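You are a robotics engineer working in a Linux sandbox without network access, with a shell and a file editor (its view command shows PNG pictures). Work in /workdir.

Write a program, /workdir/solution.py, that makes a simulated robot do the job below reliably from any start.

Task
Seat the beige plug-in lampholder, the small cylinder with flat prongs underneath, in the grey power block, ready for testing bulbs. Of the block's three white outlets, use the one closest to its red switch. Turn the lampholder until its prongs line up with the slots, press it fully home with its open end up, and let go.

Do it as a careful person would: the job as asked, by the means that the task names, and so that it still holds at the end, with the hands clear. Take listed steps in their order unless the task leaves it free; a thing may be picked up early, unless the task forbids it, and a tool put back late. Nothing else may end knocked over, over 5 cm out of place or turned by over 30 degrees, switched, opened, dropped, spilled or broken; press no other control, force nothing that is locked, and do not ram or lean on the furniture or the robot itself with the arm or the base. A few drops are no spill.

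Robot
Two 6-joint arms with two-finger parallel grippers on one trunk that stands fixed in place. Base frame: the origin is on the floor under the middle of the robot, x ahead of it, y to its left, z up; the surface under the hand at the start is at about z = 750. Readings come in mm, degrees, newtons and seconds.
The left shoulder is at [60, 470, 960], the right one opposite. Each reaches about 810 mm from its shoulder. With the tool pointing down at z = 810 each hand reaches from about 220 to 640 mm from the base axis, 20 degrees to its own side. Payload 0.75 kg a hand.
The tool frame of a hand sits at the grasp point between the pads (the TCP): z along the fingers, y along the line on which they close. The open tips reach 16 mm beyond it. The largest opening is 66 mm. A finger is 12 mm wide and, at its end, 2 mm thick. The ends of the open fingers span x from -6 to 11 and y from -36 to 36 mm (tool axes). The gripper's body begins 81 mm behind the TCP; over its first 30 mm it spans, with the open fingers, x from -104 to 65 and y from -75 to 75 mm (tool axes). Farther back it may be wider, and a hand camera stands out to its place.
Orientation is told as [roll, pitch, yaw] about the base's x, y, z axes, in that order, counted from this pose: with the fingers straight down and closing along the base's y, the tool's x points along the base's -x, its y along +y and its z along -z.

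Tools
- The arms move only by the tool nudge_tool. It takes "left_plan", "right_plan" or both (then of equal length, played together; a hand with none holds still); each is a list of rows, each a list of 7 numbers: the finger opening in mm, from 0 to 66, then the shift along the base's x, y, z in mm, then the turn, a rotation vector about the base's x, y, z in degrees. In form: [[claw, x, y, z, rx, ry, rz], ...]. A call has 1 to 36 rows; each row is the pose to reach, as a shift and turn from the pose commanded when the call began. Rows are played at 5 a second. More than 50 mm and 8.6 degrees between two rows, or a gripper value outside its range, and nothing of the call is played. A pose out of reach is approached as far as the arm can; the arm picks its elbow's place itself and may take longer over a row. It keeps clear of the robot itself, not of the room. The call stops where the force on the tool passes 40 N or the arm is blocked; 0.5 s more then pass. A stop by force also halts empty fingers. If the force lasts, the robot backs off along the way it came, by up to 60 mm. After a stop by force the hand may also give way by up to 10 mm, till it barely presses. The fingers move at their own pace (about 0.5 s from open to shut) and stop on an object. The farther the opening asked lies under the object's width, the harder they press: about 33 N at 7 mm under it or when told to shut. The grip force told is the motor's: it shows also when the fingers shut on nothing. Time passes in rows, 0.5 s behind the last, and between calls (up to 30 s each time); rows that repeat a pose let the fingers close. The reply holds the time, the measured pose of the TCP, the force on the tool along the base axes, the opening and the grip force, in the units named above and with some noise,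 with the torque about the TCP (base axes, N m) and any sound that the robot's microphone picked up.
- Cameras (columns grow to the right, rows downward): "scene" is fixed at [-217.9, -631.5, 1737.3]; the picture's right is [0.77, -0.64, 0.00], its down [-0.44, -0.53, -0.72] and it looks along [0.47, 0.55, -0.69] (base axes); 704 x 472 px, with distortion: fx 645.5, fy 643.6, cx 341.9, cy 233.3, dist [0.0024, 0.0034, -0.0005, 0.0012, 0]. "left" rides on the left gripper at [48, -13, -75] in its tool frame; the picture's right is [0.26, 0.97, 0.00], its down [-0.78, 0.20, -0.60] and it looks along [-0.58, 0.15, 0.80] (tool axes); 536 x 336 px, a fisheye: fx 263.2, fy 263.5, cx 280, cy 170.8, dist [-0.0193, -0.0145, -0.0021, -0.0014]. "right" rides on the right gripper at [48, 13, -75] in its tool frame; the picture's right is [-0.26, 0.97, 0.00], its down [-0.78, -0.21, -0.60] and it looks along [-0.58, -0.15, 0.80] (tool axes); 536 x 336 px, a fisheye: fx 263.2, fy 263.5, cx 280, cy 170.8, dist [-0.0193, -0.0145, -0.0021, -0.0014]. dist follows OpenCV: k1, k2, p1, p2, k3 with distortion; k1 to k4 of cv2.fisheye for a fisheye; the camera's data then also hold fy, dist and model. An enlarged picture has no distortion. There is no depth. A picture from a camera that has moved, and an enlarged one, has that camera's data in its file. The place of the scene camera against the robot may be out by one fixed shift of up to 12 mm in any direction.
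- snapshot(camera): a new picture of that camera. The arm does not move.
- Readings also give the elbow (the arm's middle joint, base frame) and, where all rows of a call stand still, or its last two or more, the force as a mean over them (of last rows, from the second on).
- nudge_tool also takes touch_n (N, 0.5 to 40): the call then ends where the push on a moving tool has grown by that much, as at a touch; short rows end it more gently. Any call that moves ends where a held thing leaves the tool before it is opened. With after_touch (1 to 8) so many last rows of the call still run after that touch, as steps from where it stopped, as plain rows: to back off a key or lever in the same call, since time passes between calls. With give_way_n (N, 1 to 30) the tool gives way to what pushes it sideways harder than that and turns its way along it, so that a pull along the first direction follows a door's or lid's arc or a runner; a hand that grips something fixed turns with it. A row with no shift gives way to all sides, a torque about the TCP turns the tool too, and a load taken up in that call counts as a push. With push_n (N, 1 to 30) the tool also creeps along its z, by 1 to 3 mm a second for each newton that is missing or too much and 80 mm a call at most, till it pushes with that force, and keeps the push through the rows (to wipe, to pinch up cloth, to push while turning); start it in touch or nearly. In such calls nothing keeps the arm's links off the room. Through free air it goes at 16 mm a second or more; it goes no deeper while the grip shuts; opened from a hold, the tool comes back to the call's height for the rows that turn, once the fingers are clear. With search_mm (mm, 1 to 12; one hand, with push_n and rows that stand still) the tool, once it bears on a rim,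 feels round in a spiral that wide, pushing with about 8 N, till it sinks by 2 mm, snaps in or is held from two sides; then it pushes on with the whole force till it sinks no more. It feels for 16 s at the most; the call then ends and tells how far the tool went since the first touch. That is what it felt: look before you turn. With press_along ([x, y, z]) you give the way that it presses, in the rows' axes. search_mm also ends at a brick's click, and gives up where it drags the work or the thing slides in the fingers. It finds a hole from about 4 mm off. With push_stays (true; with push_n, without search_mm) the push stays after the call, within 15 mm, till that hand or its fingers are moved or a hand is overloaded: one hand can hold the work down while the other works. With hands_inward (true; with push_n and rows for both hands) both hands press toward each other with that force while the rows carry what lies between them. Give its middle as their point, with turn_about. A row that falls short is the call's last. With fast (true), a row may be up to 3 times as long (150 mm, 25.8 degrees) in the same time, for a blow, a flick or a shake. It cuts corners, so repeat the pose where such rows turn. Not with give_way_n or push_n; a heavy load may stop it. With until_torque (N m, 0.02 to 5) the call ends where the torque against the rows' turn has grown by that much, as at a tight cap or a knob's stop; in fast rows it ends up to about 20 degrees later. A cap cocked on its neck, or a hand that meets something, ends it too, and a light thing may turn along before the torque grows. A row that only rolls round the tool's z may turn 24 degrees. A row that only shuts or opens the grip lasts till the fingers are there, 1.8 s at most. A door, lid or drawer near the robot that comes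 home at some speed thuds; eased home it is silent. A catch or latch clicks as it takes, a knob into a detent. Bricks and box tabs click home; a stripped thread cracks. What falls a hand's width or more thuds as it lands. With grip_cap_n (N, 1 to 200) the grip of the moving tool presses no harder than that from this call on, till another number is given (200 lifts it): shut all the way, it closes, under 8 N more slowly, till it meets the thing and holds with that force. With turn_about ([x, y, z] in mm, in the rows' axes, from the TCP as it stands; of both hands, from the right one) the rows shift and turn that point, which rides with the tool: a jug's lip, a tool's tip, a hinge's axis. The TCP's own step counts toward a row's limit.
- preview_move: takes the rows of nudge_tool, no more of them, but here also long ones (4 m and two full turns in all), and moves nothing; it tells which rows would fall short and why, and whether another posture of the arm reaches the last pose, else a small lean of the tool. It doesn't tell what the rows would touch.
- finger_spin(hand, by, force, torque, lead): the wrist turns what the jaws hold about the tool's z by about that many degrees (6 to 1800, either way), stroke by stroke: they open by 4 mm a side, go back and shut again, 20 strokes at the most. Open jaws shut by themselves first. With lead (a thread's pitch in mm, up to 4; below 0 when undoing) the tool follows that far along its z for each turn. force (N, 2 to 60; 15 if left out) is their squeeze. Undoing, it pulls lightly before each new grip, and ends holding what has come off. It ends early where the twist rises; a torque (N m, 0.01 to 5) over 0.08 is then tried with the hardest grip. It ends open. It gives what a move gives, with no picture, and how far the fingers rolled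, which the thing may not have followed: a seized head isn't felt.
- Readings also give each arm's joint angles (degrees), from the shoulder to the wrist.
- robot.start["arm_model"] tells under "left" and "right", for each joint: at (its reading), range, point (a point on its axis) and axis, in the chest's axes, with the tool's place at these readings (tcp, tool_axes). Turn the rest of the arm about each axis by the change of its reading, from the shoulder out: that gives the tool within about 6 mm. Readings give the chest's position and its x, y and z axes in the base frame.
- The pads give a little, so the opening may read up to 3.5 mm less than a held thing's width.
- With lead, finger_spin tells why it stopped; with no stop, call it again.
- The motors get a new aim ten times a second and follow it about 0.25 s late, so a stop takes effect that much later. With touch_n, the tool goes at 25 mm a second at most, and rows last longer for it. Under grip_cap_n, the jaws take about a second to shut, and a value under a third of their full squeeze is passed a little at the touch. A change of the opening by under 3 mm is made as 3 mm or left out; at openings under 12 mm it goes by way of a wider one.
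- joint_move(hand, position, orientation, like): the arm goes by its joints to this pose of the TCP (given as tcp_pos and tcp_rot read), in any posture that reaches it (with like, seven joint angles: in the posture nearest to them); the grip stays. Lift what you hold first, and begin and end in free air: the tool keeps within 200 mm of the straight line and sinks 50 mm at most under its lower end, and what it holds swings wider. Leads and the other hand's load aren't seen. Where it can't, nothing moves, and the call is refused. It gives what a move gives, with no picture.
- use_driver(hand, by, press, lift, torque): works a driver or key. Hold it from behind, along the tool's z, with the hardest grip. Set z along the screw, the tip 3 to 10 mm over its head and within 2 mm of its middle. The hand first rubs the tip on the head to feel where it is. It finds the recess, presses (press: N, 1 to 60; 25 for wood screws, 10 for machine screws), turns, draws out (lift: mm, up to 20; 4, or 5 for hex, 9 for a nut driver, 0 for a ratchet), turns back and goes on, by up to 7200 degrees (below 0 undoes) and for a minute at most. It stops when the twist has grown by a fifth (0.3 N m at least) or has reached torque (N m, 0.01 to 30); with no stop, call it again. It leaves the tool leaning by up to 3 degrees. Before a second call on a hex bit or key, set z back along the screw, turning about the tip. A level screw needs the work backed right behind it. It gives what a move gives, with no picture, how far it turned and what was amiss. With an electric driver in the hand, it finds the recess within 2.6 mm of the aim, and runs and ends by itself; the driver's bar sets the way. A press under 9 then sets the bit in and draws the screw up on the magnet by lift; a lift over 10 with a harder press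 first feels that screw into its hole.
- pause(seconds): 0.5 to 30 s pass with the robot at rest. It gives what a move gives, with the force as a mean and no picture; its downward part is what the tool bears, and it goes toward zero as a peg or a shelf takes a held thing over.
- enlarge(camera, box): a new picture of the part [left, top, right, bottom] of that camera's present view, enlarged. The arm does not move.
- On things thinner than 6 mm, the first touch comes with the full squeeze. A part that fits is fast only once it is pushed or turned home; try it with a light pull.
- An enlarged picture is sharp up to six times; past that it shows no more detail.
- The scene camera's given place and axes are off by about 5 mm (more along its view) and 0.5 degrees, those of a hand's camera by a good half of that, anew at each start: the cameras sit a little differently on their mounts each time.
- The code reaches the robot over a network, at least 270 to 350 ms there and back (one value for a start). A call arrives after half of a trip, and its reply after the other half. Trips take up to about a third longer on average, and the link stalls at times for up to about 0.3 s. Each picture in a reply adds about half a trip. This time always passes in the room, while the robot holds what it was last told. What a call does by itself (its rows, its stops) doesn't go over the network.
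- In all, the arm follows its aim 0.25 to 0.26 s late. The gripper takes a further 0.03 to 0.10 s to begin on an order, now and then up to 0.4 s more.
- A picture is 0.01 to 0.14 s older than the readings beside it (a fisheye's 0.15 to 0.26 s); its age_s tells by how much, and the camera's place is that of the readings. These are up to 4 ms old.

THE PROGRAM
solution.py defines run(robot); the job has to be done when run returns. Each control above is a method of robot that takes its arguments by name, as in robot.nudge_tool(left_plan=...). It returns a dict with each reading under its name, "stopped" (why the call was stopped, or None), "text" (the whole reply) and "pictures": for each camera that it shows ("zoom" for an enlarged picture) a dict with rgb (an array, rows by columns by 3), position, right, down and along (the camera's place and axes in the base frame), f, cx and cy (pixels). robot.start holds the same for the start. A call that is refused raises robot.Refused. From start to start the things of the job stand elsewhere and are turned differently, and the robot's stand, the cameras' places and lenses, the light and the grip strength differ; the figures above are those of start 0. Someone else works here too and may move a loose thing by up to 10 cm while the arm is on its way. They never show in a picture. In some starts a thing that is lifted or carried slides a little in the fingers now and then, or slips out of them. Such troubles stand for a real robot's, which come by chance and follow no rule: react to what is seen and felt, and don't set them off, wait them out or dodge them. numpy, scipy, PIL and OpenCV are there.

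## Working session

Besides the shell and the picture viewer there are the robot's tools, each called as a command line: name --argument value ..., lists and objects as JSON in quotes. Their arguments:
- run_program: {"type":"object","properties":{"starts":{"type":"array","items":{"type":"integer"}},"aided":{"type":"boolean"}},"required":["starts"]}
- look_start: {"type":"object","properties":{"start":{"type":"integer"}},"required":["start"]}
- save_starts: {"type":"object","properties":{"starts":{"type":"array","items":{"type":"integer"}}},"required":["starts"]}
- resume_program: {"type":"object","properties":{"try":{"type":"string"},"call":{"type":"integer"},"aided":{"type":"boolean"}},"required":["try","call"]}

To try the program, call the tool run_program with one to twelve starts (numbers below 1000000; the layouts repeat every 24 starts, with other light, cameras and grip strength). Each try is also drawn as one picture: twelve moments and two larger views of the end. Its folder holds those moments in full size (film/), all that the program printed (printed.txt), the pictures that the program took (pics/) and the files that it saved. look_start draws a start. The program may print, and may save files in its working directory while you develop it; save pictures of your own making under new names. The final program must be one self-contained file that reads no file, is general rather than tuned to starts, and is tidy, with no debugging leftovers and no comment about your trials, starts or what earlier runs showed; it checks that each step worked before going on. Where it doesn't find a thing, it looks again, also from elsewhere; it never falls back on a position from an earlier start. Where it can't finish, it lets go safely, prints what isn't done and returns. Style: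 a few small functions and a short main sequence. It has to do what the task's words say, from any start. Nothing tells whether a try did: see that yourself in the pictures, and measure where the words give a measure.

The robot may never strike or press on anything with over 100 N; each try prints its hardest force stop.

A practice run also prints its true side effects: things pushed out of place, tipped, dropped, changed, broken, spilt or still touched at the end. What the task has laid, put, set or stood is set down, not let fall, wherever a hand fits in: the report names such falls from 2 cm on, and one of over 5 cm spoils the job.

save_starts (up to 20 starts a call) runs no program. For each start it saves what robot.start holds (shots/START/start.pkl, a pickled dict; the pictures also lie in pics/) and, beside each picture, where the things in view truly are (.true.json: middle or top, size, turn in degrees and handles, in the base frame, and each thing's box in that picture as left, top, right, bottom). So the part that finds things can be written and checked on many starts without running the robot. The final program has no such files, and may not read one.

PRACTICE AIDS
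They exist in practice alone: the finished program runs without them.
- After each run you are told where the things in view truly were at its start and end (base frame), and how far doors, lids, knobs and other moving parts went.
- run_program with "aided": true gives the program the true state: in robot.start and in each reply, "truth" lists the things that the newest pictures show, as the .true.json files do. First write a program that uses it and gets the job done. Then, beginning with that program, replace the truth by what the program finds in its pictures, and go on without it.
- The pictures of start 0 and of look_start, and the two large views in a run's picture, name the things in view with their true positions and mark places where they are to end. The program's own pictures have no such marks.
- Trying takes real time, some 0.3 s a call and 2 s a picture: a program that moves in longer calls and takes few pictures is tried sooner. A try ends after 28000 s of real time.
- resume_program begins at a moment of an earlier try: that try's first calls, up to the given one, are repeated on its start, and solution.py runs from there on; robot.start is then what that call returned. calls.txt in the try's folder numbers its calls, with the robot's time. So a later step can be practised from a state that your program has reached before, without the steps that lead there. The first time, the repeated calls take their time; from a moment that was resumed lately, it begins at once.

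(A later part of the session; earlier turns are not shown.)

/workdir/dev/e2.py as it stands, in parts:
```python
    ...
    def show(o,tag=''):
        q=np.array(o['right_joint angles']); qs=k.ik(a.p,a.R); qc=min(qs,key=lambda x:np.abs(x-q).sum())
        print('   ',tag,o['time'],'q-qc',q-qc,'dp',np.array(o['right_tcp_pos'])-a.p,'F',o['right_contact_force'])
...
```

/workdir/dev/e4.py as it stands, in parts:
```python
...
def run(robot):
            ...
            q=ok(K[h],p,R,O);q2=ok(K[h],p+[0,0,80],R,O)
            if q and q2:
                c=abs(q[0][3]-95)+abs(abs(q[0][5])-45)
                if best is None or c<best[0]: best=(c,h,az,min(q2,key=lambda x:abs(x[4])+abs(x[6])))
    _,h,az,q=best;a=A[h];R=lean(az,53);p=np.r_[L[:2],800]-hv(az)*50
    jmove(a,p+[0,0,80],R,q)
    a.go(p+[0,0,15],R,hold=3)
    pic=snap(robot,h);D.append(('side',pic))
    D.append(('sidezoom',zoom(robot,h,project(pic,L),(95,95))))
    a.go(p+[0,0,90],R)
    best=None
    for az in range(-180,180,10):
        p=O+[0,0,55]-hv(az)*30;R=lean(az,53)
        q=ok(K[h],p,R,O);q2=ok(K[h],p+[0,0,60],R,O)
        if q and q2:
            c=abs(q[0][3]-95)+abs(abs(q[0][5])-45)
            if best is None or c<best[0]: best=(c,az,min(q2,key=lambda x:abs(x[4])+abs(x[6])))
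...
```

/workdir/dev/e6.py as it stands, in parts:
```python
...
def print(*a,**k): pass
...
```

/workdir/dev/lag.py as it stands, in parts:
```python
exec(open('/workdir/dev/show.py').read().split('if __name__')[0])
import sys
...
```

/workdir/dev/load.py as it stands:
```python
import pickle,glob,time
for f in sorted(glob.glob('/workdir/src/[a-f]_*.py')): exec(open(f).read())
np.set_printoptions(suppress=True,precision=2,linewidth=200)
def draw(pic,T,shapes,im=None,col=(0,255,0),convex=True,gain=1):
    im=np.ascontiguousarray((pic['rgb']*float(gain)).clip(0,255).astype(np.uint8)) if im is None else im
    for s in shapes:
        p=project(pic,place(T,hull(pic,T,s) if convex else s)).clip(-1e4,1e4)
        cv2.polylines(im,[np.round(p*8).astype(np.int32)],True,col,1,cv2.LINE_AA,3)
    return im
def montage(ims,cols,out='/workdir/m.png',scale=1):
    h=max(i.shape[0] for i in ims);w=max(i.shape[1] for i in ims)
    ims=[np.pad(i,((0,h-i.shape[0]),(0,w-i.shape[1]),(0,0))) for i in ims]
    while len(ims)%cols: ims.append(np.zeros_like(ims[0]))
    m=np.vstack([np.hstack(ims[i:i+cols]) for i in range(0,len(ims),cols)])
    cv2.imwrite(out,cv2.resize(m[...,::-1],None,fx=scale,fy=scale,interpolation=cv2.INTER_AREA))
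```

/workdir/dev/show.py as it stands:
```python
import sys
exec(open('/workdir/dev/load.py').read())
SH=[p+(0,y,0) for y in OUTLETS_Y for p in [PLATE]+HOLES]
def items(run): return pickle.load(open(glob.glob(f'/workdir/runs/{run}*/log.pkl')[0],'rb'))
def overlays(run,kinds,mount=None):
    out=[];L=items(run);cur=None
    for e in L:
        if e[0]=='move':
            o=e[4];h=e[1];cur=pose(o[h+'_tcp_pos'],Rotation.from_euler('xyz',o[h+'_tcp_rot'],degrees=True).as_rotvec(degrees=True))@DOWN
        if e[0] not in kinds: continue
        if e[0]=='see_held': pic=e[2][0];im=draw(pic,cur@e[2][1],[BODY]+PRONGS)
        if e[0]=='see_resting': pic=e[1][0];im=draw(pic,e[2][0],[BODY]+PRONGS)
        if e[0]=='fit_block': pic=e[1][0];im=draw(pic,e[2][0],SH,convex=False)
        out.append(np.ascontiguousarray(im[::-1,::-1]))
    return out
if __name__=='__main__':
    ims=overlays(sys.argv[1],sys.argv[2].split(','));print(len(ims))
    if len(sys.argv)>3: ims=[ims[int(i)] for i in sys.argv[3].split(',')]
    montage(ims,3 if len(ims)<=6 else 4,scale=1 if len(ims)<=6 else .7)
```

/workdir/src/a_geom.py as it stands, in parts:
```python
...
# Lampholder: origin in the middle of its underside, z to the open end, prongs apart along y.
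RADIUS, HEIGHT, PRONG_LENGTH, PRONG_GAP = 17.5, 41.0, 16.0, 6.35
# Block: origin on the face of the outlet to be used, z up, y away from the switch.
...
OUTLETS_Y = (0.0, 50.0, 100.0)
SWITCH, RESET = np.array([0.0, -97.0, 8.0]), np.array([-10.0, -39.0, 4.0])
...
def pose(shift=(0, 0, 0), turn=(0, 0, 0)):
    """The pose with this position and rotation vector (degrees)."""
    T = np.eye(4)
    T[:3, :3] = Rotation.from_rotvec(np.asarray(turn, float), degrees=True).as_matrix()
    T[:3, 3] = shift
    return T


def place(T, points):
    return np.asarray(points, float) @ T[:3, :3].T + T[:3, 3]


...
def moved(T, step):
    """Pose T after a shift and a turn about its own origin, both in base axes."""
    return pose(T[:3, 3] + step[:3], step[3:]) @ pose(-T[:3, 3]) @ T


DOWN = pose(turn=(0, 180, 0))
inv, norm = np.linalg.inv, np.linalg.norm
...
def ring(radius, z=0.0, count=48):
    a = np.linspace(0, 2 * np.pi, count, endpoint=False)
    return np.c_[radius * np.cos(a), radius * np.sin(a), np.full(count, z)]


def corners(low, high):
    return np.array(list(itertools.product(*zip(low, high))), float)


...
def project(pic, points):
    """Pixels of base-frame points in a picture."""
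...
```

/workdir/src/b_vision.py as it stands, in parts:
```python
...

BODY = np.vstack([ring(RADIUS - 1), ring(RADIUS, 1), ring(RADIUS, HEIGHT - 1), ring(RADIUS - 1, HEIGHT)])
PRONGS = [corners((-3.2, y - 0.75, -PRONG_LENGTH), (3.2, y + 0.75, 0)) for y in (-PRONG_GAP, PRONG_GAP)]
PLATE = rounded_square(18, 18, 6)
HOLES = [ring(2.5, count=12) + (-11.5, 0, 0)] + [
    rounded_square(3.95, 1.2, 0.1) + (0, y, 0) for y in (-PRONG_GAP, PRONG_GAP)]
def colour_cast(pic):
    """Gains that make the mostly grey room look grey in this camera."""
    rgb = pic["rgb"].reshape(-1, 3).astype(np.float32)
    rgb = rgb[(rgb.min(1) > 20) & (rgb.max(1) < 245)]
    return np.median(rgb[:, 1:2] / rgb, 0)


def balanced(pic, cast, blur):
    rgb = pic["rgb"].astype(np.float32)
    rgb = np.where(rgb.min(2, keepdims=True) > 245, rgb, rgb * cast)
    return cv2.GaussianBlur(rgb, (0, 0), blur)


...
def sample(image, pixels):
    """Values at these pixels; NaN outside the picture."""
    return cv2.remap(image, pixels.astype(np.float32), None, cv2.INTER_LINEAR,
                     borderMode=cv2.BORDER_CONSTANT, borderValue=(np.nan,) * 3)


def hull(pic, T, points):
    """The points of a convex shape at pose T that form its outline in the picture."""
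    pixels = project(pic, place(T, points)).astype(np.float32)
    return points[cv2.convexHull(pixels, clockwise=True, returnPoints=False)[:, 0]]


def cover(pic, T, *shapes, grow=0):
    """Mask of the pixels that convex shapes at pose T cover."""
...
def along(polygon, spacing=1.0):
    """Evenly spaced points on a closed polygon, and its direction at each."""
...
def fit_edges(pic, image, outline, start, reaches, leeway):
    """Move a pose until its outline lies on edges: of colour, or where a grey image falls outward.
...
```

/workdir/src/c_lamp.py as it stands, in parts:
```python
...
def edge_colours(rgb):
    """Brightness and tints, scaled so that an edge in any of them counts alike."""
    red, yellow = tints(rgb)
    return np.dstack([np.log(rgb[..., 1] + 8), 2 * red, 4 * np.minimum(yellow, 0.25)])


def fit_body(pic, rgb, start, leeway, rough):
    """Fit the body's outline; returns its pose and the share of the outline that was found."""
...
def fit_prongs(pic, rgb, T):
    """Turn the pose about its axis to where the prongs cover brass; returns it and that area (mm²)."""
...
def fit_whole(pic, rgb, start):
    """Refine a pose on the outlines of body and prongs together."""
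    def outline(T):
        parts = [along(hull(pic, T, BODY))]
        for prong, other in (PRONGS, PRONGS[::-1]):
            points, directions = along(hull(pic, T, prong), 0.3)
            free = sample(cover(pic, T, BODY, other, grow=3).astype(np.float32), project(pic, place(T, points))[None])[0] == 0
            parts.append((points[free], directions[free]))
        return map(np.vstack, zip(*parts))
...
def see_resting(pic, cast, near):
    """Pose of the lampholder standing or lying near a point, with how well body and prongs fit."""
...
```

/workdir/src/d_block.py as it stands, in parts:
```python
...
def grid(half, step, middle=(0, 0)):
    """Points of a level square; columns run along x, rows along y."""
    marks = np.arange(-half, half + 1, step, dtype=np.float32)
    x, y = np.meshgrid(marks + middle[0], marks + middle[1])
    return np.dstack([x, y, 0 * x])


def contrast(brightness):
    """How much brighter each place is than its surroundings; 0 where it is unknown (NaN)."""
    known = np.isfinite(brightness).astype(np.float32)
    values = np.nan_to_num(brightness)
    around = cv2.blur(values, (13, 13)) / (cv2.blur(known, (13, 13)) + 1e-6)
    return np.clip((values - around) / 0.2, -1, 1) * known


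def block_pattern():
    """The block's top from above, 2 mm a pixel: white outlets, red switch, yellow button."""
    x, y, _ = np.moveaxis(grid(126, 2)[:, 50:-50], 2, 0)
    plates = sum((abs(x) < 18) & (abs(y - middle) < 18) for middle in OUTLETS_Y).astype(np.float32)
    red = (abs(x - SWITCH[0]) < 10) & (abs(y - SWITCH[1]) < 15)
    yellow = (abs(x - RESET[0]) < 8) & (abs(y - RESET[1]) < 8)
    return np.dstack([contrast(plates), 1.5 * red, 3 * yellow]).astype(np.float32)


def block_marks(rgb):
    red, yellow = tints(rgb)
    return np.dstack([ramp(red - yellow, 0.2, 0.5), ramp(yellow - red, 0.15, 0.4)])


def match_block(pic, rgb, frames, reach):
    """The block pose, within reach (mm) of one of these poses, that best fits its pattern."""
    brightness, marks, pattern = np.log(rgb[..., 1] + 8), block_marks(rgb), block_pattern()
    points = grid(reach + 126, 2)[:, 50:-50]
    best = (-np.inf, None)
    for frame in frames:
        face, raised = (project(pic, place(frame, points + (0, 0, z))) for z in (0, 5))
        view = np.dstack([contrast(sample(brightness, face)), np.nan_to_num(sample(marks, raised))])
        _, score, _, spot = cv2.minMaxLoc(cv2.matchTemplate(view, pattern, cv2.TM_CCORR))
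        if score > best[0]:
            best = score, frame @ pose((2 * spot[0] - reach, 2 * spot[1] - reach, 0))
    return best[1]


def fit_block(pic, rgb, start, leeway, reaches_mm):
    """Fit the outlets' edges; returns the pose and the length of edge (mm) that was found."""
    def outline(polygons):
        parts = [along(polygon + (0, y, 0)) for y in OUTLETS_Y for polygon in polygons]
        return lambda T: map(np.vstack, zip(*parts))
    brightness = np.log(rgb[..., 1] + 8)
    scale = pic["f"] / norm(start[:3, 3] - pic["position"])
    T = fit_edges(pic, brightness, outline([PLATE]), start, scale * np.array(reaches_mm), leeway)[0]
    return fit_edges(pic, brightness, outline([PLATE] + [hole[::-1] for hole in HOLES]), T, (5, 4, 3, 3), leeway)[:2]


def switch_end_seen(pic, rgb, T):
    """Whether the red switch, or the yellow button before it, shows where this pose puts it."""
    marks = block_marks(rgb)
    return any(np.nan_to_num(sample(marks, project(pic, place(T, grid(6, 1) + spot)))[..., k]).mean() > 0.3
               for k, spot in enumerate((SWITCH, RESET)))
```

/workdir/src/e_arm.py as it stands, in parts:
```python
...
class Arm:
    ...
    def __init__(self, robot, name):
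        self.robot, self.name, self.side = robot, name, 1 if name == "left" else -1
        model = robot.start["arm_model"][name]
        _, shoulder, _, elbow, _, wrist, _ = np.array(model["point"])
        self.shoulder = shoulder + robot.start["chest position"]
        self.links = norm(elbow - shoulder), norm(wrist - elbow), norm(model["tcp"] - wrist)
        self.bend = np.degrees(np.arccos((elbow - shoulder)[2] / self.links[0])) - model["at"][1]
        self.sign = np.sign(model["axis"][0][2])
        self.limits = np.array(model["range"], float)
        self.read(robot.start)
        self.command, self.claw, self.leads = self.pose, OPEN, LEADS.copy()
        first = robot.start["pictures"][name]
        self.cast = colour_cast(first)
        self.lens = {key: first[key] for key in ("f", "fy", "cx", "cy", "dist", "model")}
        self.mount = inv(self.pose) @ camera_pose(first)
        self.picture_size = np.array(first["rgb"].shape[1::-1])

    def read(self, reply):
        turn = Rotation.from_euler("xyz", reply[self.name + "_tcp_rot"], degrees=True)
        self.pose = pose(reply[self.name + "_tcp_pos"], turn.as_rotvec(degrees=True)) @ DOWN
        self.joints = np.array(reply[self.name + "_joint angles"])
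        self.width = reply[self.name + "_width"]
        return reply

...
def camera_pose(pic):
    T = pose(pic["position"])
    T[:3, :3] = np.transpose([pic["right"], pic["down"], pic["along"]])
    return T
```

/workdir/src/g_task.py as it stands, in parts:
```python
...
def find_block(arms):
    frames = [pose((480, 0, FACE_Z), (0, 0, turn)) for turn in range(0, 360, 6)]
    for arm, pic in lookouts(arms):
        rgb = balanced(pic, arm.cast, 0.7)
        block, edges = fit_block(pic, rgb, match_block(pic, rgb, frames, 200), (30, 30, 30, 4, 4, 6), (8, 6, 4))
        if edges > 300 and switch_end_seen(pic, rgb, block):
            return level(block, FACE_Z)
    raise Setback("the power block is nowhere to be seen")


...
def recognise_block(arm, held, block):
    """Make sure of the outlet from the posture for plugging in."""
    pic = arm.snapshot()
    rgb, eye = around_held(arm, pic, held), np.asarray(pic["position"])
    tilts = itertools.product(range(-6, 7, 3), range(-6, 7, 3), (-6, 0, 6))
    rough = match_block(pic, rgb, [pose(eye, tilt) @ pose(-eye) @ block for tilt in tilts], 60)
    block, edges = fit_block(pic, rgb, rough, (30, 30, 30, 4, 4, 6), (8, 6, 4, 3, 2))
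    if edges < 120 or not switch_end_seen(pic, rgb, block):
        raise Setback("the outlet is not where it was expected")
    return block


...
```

View /workdir/m.png

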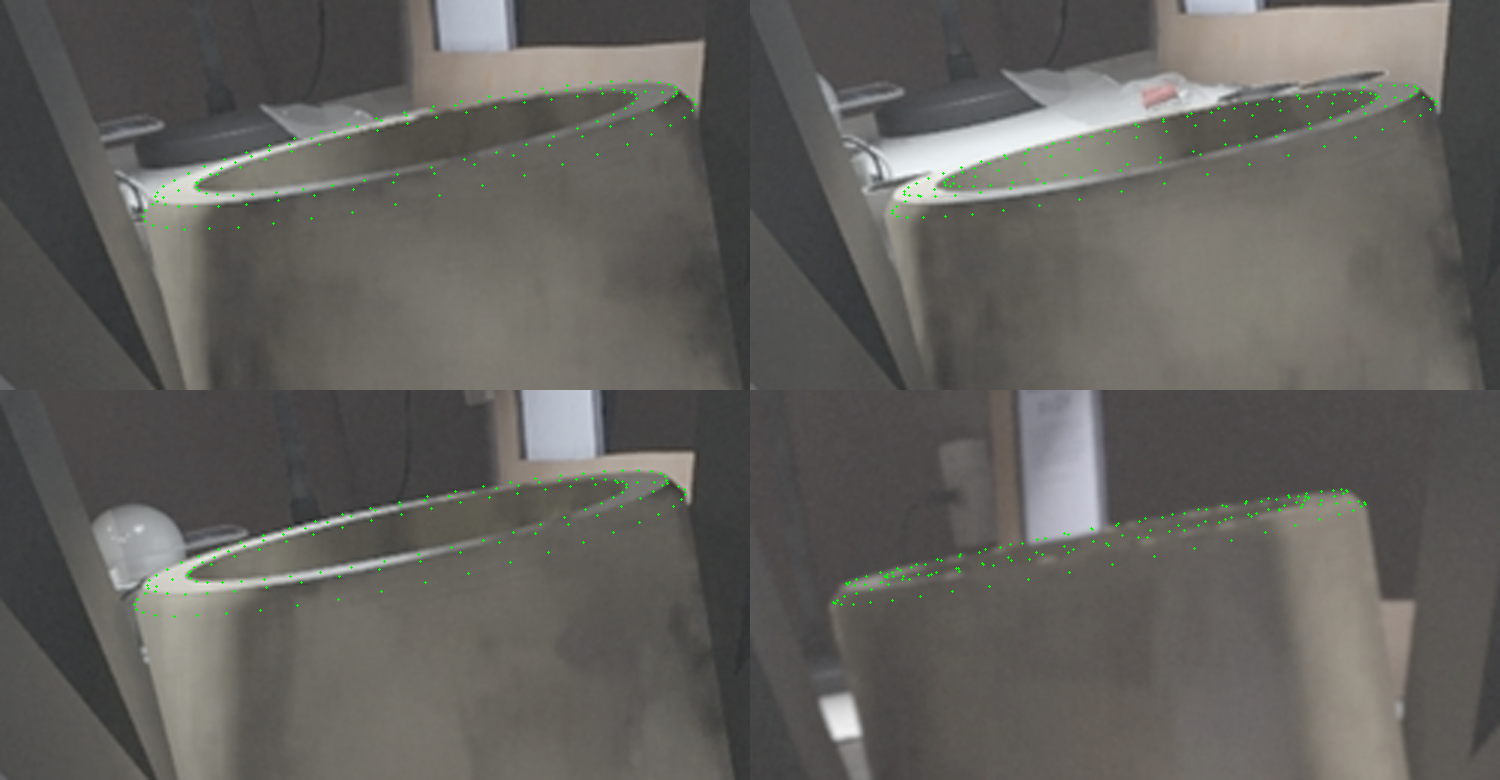

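```bash
cd /workdir && cat > t.py <<'EOF'
exec(open('dev/show.py').read().split('if __name__')[0])
from scipy.optimize import least_squares
from scipy.ndimage import map_coordinates
data=[]
for run in ('014','015_start7','015_start19'):
  for e in items(run):
    if e[0]=='move':
        o=e[4];h=e[1];cur=pose(o[h+'_tcp_pos'],Rotation.from_euler('xyz',o[h+'_tcp_rot'],degrees=True).as_rotvec(degrees=True))@DOWN
    if e[0]=='see_resting' and e[1][0]['f']>600 and e[2][2]>20: data.append((e[1][0],e[2][0]))
for s in [1,7,4,12]:
    L=pickle.load(open(f'runs/009_start{s}/log.pkl','rb'));D=dict(L['D']);pic=D['sidezoom']
    data.append((pic,see_resting(pic,colour_cast(D['side']),np.array(L['L']['centre']))[0]))
print(len(data))
names='H cb ct L W t gap rin R'.split()
def model(pic,T,d):
    H,cb,ct,L,W,t,gap,rin,R=d
    body=np.vstack([ring(R-cb,0,96),ring(R,cb,96),ring(R,H-ct,96),ring(R-ct,H,96)])
    pr=[corners((-W,y-t,-L),(W,y+t,0)) for y in (-gap,gap)]
    return body,pr,ring(rin,H)
d=np.array([41,1,1,16,3.2,.75,6.35,13.8,17.5])
Ts=[T for _,T in data];imgs=[edge_colours(balanced(p,np.array([.96,1,1],np.float32),1.0)) for p,_ in data]
for it in range(6):
    rows=[];obs=[]
    for (pic,_),T,im in zip(data,Ts,imgs):
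        body,pr,rim=model(pic,T,d)
        def idx(P): return cv2.convexHull(project(pic,place(T,P)).astype(np.float32),clockwise=True,returnPoints=False)[:,0]
        segs=[];off=0
        for k,(P,sp) in enumerate([(body,1),(pr[0],.4),(pr[1],.4),(rim,1.5)]):
            I=idx(P)
            if k<3 or place(inv(T),pic['position'])[2]>41+10:
              for i,j in zip(I,np.roll(I,-1)):
                n=max(1,int(norm(P[i]-P[j])/sp))
                for a in (np.arange(n)+.5)/n: segs.append((off+i,off+j,a,k))
            off+=len(P)
        segs=np.array(segs);A=np.vstack([body,*pr,rim]);i,j=segs[:,0].astype(int),segs[:,1].astype(int);a=segs[:,2:3];k=segs[:,3]
        P=A[i]*(1-a)+A[j]*a;px=project(pic,place(T,P));tg=project(pic,place(T,P+.01*(A[j]-A[i])))-px;nr=tg[:,::-1]*(-1,1)/norm(tg,axis=1,keepdims=True)
        ok=np.ones(len(P),bool)
        for kk in (1,2):
            m=cover(pic,T,body,pr[2-kk],grow=4).astype(np.float32);ok&=~((k==kk)&(sample(m,px[None])[0]!=0))
        o=np.linspace(-4,4,33);pf=sample(im,px[:,None]+nr[:,None]*o[:,None]);f=np.nan_to_num(norm(pf[:,:-4]-pf[:,4:],axis=2));b=f.argmax(1)
        ok&=(b>0)&(b<28)&(f.max(1)>.04)
        obs.append((i[ok],j[ok],a[ok],nr[ok],(px+nr*o[2:-2][b][:,None])[ok]))
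    def res(x):
        dd=np.r_[x[:8],17.5];out=[]
        for n,((pic,_),T,(i,j,a,nr,tp)) in enumerate(zip(data,Ts,obs)):
            body,pr,rim=model(pic,T,dd);A=np.vstack([body,*pr,rim])
            out.append(((project(pic,place(moved(T,x[8+6*n:14+6*n]),A[i]*(1-a)+A[j]*a))-tp)*nr).sum(1))
        return np.concatenate(out+[x[8:]*.1])
    r=least_squares(res,np.r_[d[:8],np.zeros(6*len(data))],loss='cauchy',f_scale=.5,max_nfev=8)
    d[:8]=r.x[:8];Ts=[moved(T,r.x[8+6*n:14+6*n]) for n,T in enumerate(Ts)]
    print(dict(zip(names,d.round(2).tolist())),np.median(abs(r.fun)).round(2))
EOF
time python3 t.py
```

```text
15
{'H': 40.73, 'cb': 0.95, 'ct': 0.98, 'L': 15.73, 'W': 3.15, 't': 0.8, 'gap': 6.35, 'rin': 14.16, 'R': 17.5} 0.4
{'H': 40.11, 'cb': 0.45, 'ct': 0.88, 'L': 16.32, 'W': 2.97, 't': 0.67, 'gap': 6.19, 'rin': 13.97, 'R': 17.5} 0.3
{'H': 40.11, 'cb': 0.4, 'ct': 0.9, 'L': 16.43, 'W': 2.97, 't': 0.56, 'gap': 6.19, 'rin': 13.95, 'R': 17.5} 0.28
{'H': 40.12, 'cb': 0.4, 'ct': 0.9, 'L': 16.47, 'W': 3.0, 't': 0.44, 'gap': 6.26, 'rin': 13.94, 'R': 17.5} 0.26
{'H': 40.13, 'cb': 0.4, 'ct': 0.91, 'L': 16.48, 'W': 2.99, 't': 0.44, 'gap': 6.26, 'rin': 13.95, 'R': 17.5} 0.27
{'H': 40.13, 'cb': 0.41, 'ct': 0.92, 'L': 16.45, 'W': 3.0, 't': 0.45, 'gap': 6.27, 'rin': 13.96, 'R': 17.5} 0.27
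real	0m15.083s
user	0m19.085s
sys	0m0.407s
```

```bash
cd /workdir && python3 - <<'EOF'
import re
def sub(f,a,b):
    s=open('/workdir/src/'+f).read();assert a in s,(f,a);open('/workdir/src/'+f,'w').write(s.replace(a,b))
sub('a_geom.py','17.5, 41.0, 16.0, 6.35','17.5, 40.0, 16.5, 6.35')
sub('b_vision.py','ring(RADIUS - 1), ring(RADIUS, 1),','ring(RADIUS - 0.5), ring(RADIUS, 0.5),')
sub('b_vision.py','(-3.2, y - 0.75, -PRONG_LENGTH), (3.2, y + 0.75, 0)','(-3.1, y - 0.6, -PRONG_LENGTH), (3.1, y + 0.6, 0)')
sub('b_vision.py','PLATE = ','MOUTH = ring(14, HEIGHT)\nPLATE = ')
sub('c_lamp.py','''        parts = [along(hull(pic, T, BODY))]
''','''        parts = [along(hull(pic, T, BODY))]
        if place(inv(T), pic["position"])[2] > HEIGHT + 5:
            parts.append(along(MOUTH, 1.5))
''')
s=open('/workdir/src/d_block.py').read()
a=s.index('def match_block')
s=s[:a]+'''def match_block(pic, rgb, frames, reach):
    """A few distinct block poses, within reach (mm) of these frames, that suit its pattern best."""
    brightness, marks, pattern = np.log(rgb[..., 1] + 8), block_marks(rgb), block_pattern()
    points = grid(reach + 126, 2)[:, 50:-50]
    matches = []
    for frame in frames:
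        face, above = (project(pic, place(frame, points + (0, 0, z))) for z in (0, 5))
        view = np.dstack([contrast(sample(brightness, face)), np.nan_to_num(sample(marks, above))])
        _, score, _, spot = cv2.minMaxLoc(cv2.matchTemplate(view, pattern, cv2.TM_CCORR))
        matches.append((score, frame @ pose((2 * spot[0] - reach, 2 * spot[1] - reach, 0))))
    distinct = []
    for _, T in sorted(matches, key=lambda match: -match[0]):
        if all(norm(project(pic, T[:3, 3]) - project(pic, other[:3, 3])) > 6 for other in distinct):
            distinct.append(T)
    return distinct[:5]


def fit_block(pic, rgb, start, leeway, reaches_mm):
    """Fit the outlets' edges; returns the pose and the length of edge (mm) that was found."""
    def outline(polygons):
        parts = [along(polygon + (0, y, 0)) for y in OUTLETS_Y for polygon in polygons]
        return lambda T: map(np.vstack, zip(*parts))
    brightness = np.log(rgb[..., 1] + 8)
    scale = pic["f"] / norm(start[:3, 3] - pic["position"])
    T = fit_edges(pic, brightness, outline([PLATE]), start, scale * np.array(reaches_mm), leeway)[0]
    return fit_edges(pic, brightness, outline([PLATE] + [hole[::-1] for hole in HOLES]), T, (5, 4, 3, 3), leeway)[:2]


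def see_block(pic, rgb, frames, reach):
    """The block's pose, or None.  The red switch, or the yellow button before it, must show in its place."""
    marks, best = block_marks(rgb), (0, None)
    for start in match_block(pic, rgb, frames, reach):
        T, edges = fit_block(pic, rgb, start, (30, 30, 30, 4, 4, 6), (8, 6, 4, 3, 2))
        shown = sum(np.nan_to_num(sample(marks, project(pic, place(T, grid(5, 1) + spot))))[..., k].mean() > 0.4
                    for k, spot in enumerate((SWITCH, RESET)))
        if shown and edges + 150 * shown > max(best[0], 380):
            best = edges + 150 * shown, T
    return best[1]
'''
s=s.replace('1.5 * red, 3 * yellow','3 * red, 8 * yellow')
open('/workdir/src/d_block.py','w').write(s)
sub('g_task.py','''        rgb = balanced(pic, arm.cast, 0.7)
        block, edges = fit_block(pic, rgb, match_block(pic, rgb, frames, 200), (30, 30, 30, 4, 4, 6), (8, 6, 4))
        if edges > 300 and switch_end_seen(pic, rgb, block):
''','''        block = see_block(pic, balanced(pic, arm.cast, 0.8), frames, 200)
        if block is not None:
''')
sub('g_task.py','''    rough = match_block(pic, rgb, [pose(eye, tilt) @ pose(-eye) @ block for tilt in tilts], 60)
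    block, edges = fit_block(pic, rgb, rough, (30, 30, 30, 4, 4, 6), (8, 6, 4, 3, 2))
    if edges < 120 or not switch_end_seen(pic, rgb, block):
''','''    block = see_block(pic, rgb, [pose(eye, tilt) @ pose(-eye) @ block for tilt in tilts], 50)
    if block is None:
''')
EOF
cat > t.py <<'EOF'
exec(open('dev/show.py').read().split('if __name__')[0])
cast=np.array([.97,1,1],np.float32)
_f=fit_block
def fit_block(*a):
    r=_f(*a);print('    cand',r[0][:3,3],r[1]);return r
for run in ('014','015_start7','015_start19'):
  blk=None;print(run)
  for e in items(run):
    if e[0]=='move':
        o=e[4];h=e[1];cur=pose(o[h+'_tcp_pos'],Rotation.from_euler('xyz',o[h+'_tcp_rot'],degrees=True).as_rotvec(degrees=True))@DOWN
    if e[0]=='fit_block' and e[1][0].get('model')=='fisheye':
        pic=e[1][0]
        if blk is None: blk=e[2][0];continue
        rgb=balanced(pic,cast,.8);rgb[cover(pic,l2,BODY,*PRONGS,grow=4)]=np.nan;eye=np.asarray(pic['position'])
        b=see_block(pic,rgb,[pose(eye,t)@pose(-eye)@blk for t in itertools.product(range(-6,7,3),range(-6,7,3),(-6,0,6))],50)
        print(' block',None if b is None else b[:3,3])
    if e[0]!='see_held': continue
    pic=e[2][0];rgb=balanced(pic,cast,1.2)
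    start=cur@e[2][1]
    fits=[fit_body(pic,rgb,start,(8,8,8,10,10,10),r) for r in (False,True)]
    lamp=max(fits,key=lambda f:f[1])[0]
    lamp,a=fit_prongs(pic,rgb,lamp)
    l2=fit_whole(pic,rgb,lamp)
    C=inv(camera_pose(pic))
    f=lambda T:(place(C@T,(0,0,-16.5)),np.degrees((C@T)[[0,2],2]),round(np.degrees(np.arctan2(*(C@T)[[0,2],1]))%180,1))
    print([round(float(x[1]),2) for x in fits],round(a),*f(lamp),'|',*f(l2))
EOF
python3 t.py
```

```text
014
[0.63, 0.63] 77 [ -5.38 -44.89  99.63] [12.28 -7.61] 18.0 | [ -5.37 -44.88  99.91] [12.26 -7.94] 18.4
[0.63, 0.63] 55 [ -4.87 -45.48 101.9 ] [ 11.03 -11.94] 22.7 | [ -5.09 -45.35 101.03] [ 11.3  -11.12] 21.9
    cand [547.79 -48.09 794.91] 275
    cand [575.39 -20.16 761.52] 184
    cand [551.47 -55.57 790.14] 182
    cand [564.44 -31.95 772.69] 127
    cand [537.78 -68.49 808.77] 150
 block [547.79 -48.09 794.91]
[0.54, 0.53] 54 [ -5.11 -45.4  101.23] [ 11.28 -11.43] 19.1 | [ -5.02 -45.37 101.28] [ 11.17 -11.33] 20.8
[0.59, 0.6] 54 [ -4.9  -45.5  102.02] [ 10.98 -12.14] 22.0 | [ -4.98 -45.46 101.35] [ 11.07 -11.4 ] 20.9
[0.56, 0.56] 61 [ -5.43 -45.77 101.28] [ 11.72 -10.6 ] 18.4 | [ -5.23 -45.65 100.96] [ 11.48 -10.42] 19.4
[0.61, 0.6] 53 [ -4.93 -45.5  102.13] [ 10.94 -12.33] 21.6 | [ -4.93 -45.38 101.15] [ 11.   -11.31] 20.1
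015_start7
[0.56, 0.56] 70 [ -5.12 -45.32  98.95] [11.11 -9.4 ] 18.2 | [ -5.03 -45.32  99.09] [10.99 -9.51] 18.5
[0.48, 0.48] 54 [ -5.25 -45.63 100.91] [ 11.11 -12.8 ] 22.1 | [ -5.39 -45.61 100.14] [ 11.27 -11.94] 21.0
    cand [546.73 -47.64 795.19] 266
    cand [573.41 -21.67 761.48] 142
    cand [556.61 -46.72 784.22] 154
    cand [567.48 -27.87 769.11] 100
    cand [546.87 -47.43 795.07] 266
 block [546.73 -47.64 795.19]
[0.51, 0.53] 45 [ -5.59 -45.97 100.47] [ 11.49 -11.64] 18.2 | [ -5.42 -45.8  101.11] [ 11.3  -12.61] 19.5
[0.51, 0.51] 43 [ -5.59 -46.05 100.46] [ 11.46 -11.58] 19.4 | [ -5.48 -45.91 100.98] [ 11.34 -12.39] 19.7
[0.62, 0.62] 49 [ -5.18 -45.71 101.15] [ 10.96 -13.14] 22.6 | [ -5.26 -45.71 100.87] [ 11.03 -12.84] 21.9
[0.57, 0.57] 71 [ -5.72 -45.06  98.83] [12.27 -9.66] 19.8 | [ -5.8  -45.08  98.5 ] [12.33 -9.22] 19.9
015_start19
[0.53, 0.54] 79 [ -5.23 -45.33  97.33] [10.48 -9.07] 27.1 | [ -5.39 -45.44  96.44] [10.72 -7.78] 26.9
[0.41, 0.41] 71 [ -5.14 -45.4   97.75] [10.16 -9.43] 26.2 | [ -5.18 -45.45  97.2 ] [10.27 -8.7 ] 26.9
    cand [ 486.97 -100.63  787.76] 144
    cand [518.83 -78.23 752.42] 72
    cand [488.11 -99.53 786.76] 146
    cand [ 475.9  -119.59  801.68] 114
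    cand [ 485.25 -102.29  789.24] 142
 block [488.11 -99.53 786.76]
```

```bash
cd /workdir; wc -l src/*.py dev/*.py; cat mk.sh; cat src/a_geom.py src/b_vision.py
```

```text
   81 src/a_geom.py
  110 src/b_vision.py
   74 src/c_lamp.py
   71 src/d_block.py
  128 src/e_arm.py
   69 src/f_plan.py
  170 src/g_task.py
   88 dev/base.py
   47 dev/dbg.py
   23 dev/e1.py
   24 dev/e2.py
   22 dev/e3.py
   48 dev/e4.py
    5 dev/e5.py
   37 dev/e6.py
    6 dev/e7.py
    8 dev/e8.py
   18 dev/lag.py
   15 dev/load.py
   19 dev/show.py
   21 dev/x1.py
 1084 total
#!/bin/bash
cd /workdir; cat src/*.py $1 dev/dbg.py > solution.py; python3 -c "import ast;ast.parse(open('solution.py').read())"
"""Seat the plug-in lampholder in the outlet next to the power block's red switch.

The hand takes the lampholder from the side with leaning fingers, so that its own
camera sees prongs and slots in one picture.  The arm's readings are a few degrees
out, so every fine move is measured in that camera.  Poses are 4 x 4 matrices (mm).
"""
import itertools

import cv2
import numpy as np
from scipy.spatial.transform import Rotation

TABLE_Z = 750.0
# Lampholder: origin in the middle of its underside, z to the open end, prongs apart along y.
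RADIUS, HEIGHT, PRONG_LENGTH, PRONG_GAP = 17.5, 40.0, 16.5, 6.35
# Block: origin on the face of the outlet to be used, z up, y away from the switch.
FACE_Z = TABLE_Z + 40.0
OUTLETS_Y = (0.0, 50.0, 100.0)
SWITCH, RESET = np.array([0.0, -97.0, 8.0]), np.array([-10.0, -39.0, 4.0])


# ---------------------------------------------------------------- geometry

def pose(shift=(0, 0, 0), turn=(0, 0, 0)):
    """The pose with this position and rotation vector (degrees)."""
    T = np.eye(4)
    T[:3, :3] = Rotation.from_rotvec(np.asarray(turn, float), degrees=True).as_matrix()
    T[:3, 3] = shift
    return T


def place(T, points):
    return np.asarray(points, float) @ T[:3, :3].T + T[:3, 3]


def difference(a, b):
    """Shift and rotation vector, in base axes, that lead from pose a to pose b."""
    turn = Rotation.from_matrix(b[:3, :3] @ a[:3, :3].T).as_rotvec(degrees=True)
    return np.r_[b[:3, 3] - a[:3, 3], turn]


def moved(T, step):
    """Pose T after a shift and a turn about its own origin, both in base axes."""
    return pose(T[:3, 3] + step[:3], step[3:]) @ pose(-T[:3, 3]) @ T


DOWN = pose(turn=(0, 180, 0))
inv, norm = np.linalg.inv, np.linalg.norm


def leaning(position, azimuth, lean):
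    """Tool pose whose fingers point down and, by lean degrees, toward the azimuth."""
    return pose(position, (0, 0, azimuth)) @ pose(turn=(0, -lean, 0)) @ DOWN


def ring(radius, z=0.0, count=48):
    a = np.linspace(0, 2 * np.pi, count, endpoint=False)
    return np.c_[radius * np.cos(a), radius * np.sin(a), np.full(count, z)]


def corners(low, high):
    return np.array(list(itertools.product(*zip(low, high))), float)


def rounded_square(half_x, half_y, radius):
    arc = ring(radius, count=16) @ pose(turn=(0, 0, 11.25))[:3, :3].T
    return arc + np.sign(arc) * (half_x - radius, half_y - radius, 0)


def project(pic, points):
    """Pixels of base-frame points in a picture."""
    x, y, z = np.moveaxis((points - np.asarray(pic["position"]))
                          @ np.array([pic["right"], pic["down"], pic["along"]]).T, -1, 0)
    if pic.get("model") == "fisheye":
        r = np.hypot(x, y) + 1e-9
        angle = np.minimum(np.arctan2(r, z), 1.4)
        scale = angle * np.polyval([*pic["dist"][::-1], 1], angle ** 2) / r
    else:
        scale = 1 / np.maximum(z, 1e-3)
    return np.stack([pic["cx"] + pic["f"] * x * scale,
                     pic["cy"] + pic.get("fy", pic["f"]) * y * scale], -1)


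# ---------------------------------------------------------------- pictures

BODY = np.vstack([ring(RADIUS - 0.5), ring(RADIUS, 0.5), ring(RADIUS, HEIGHT - 1), ring(RADIUS - 1, HEIGHT)])
PRONGS = [corners((-3.1, y - 0.6, -PRONG_LENGTH), (3.1, y + 0.6, 0)) for y in (-PRONG_GAP, PRONG_GAP)]
MOUTH = ring(14, HEIGHT)
PLATE = rounded_square(18, 18, 6)
HOLES = [ring(2.5, count=12) + (-11.5, 0, 0)] + [
    rounded_square(3.95, 1.2, 0.1) + (0, y, 0) for y in (-PRONG_GAP, PRONG_GAP)]


def colour_cast(pic):
    """Gains that make the mostly grey room look grey in this camera."""
    rgb = pic["rgb"].reshape(-1, 3).astype(np.float32)
    rgb = rgb[(rgb.min(1) > 20) & (rgb.max(1) < 245)]
    return np.median(rgb[:, 1:2] / rgb, 0)


def balanced(pic, cast, blur):
    rgb = pic["rgb"].astype(np.float32)
    rgb = np.where(rgb.min(2, keepdims=True) > 245, rgb, rgb * cast)
    return cv2.GaussianBlur(rgb, (0, 0), blur)


def tints(rgb):
    """Redness and yellowness of each pixel, whatever its brightness."""
    log = np.log(rgb + 8)
    return log[..., 0] - log[..., 1], log[..., 1] - log[..., 2]


def ramp(value, low, high):
    return np.clip((value - low) / (high - low), 0, 1)


def beige(rgb):
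    red, yellow = tints(rgb)
    return ramp(yellow, 0.04, 0.10) * ramp(red - yellow, 0.15, 0.05)


def pale_beige(rgb):
    """Beige without the strong yellows of brass and plastic."""
    return beige(rgb) * ramp(tints(rgb)[1], 0.6, 0.4)


def sample(image, pixels):
    """Values at these pixels; NaN outside the picture."""
    return cv2.remap(image, pixels.astype(np.float32), None, cv2.INTER_LINEAR,
                     borderMode=cv2.BORDER_CONSTANT, borderValue=(np.nan,) * 3)


def hull(pic, T, points):
    """The points of a convex shape at pose T that form its outline in the picture."""
    pixels = project(pic, place(T, points)).astype(np.float32)
    return points[cv2.convexHull(pixels, clockwise=True, returnPoints=False)[:, 0]]


def cover(pic, T, *shapes, grow=0):
    """Mask of the pixels that convex shapes at pose T cover."""
    mask = np.zeros(pic["rgb"].shape[:2], np.uint8)
    for points in shapes:
        pixels = project(pic, place(T, hull(pic, T, points))).clip(-1e4, 1e4)
        cv2.fillConvexPoly(mask, np.round(pixels * 8).astype(np.int32), 1, shift=3)
    return cv2.dilate(mask, None, iterations=grow) > 0


def along(polygon, spacing=1.0):
    """Evenly spaced points on a closed polygon, and its direction at each."""
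    closed = np.vstack([polygon, polygon[:1]])
    length = np.r_[0, np.cumsum(norm(np.diff(closed, axis=0), axis=1))]
    marks = np.arange(spacing / 2, length[-1], spacing)
    points, ahead = (np.stack([np.interp(marks + d, length, c) for c in closed.T], 1) for d in (0, 0.05))
    return points, ahead - points


def fit_edges(pic, image, outline, start, reaches, leeway):
    """Move a pose until its outline lies on edges: of colour, or where a grey image falls outward.

    outline(T) gives points and directions in the thing's own frame, reaches how far (pixels)
    edges are sought in each round, leeway how far (mm, degrees) the pose may be from start.
    Returns the pose and how many outline points lie on an edge, of how many in view.
    """
    T, stiffness = start, np.diag(1 / np.square(np.asarray(leeway, float)))
    for reach in reaches:
        points, directions = outline(T)
        pixels = project(pic, place(T, points))
        tangent = project(pic, place(T, points + directions)) - pixels
        normal = tangent[:, ::-1] * (-1, 1) / (norm(tangent, axis=1, keepdims=True) + 1e-9)
        offsets = np.linspace(-reach, reach, 41)
        profile = sample(image, pixels[:, None] + normal[:, None] * offsets[:, None])
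        fall = np.nan_to_num(profile[:, :-4] - profile[:, 4:])
        if image.ndim == 3:
            fall, profile = norm(fall, axis=2), profile[..., 0]
        best = (fall * (1 - 0.5 * (offsets[2:-2] / reach) ** 2)).argmax(1)
        visible = np.isfinite(profile[:, 16:25]).all(1)
        if visible.sum() < 20:
            return start, 0, 0
        strength = fall[np.arange(len(best)), best] * visible
        trust = ramp(strength / (np.percentile(strength[visible], 75) + 1e-6), 0.1, 0.3)
        gap = offsets[2:-2][best]
        slopes = np.stack([((project(pic, place(moved(T, step), points)) - pixels) * normal).sum(1) * 10
                           for step in 0.1 * np.eye(6)], 1)
        step, spread = np.zeros(6), reach / 2
        for _ in range(5):
            weight = trust / (1 + ((gap - slopes @ step) / spread) ** 2) ** 2 / reach ** 2
            step = np.linalg.solve(slopes.T * weight @ slopes + stiffness,
                                   slopes.T * weight @ gap + stiffness @ difference(T, start))
            spread = max(0.7 * spread, 1.0)
        T = moved(T, step)
    return T, int((trust * (abs(gap - slopes @ step) < 1.5)).sum()), int(visible.sum())
```

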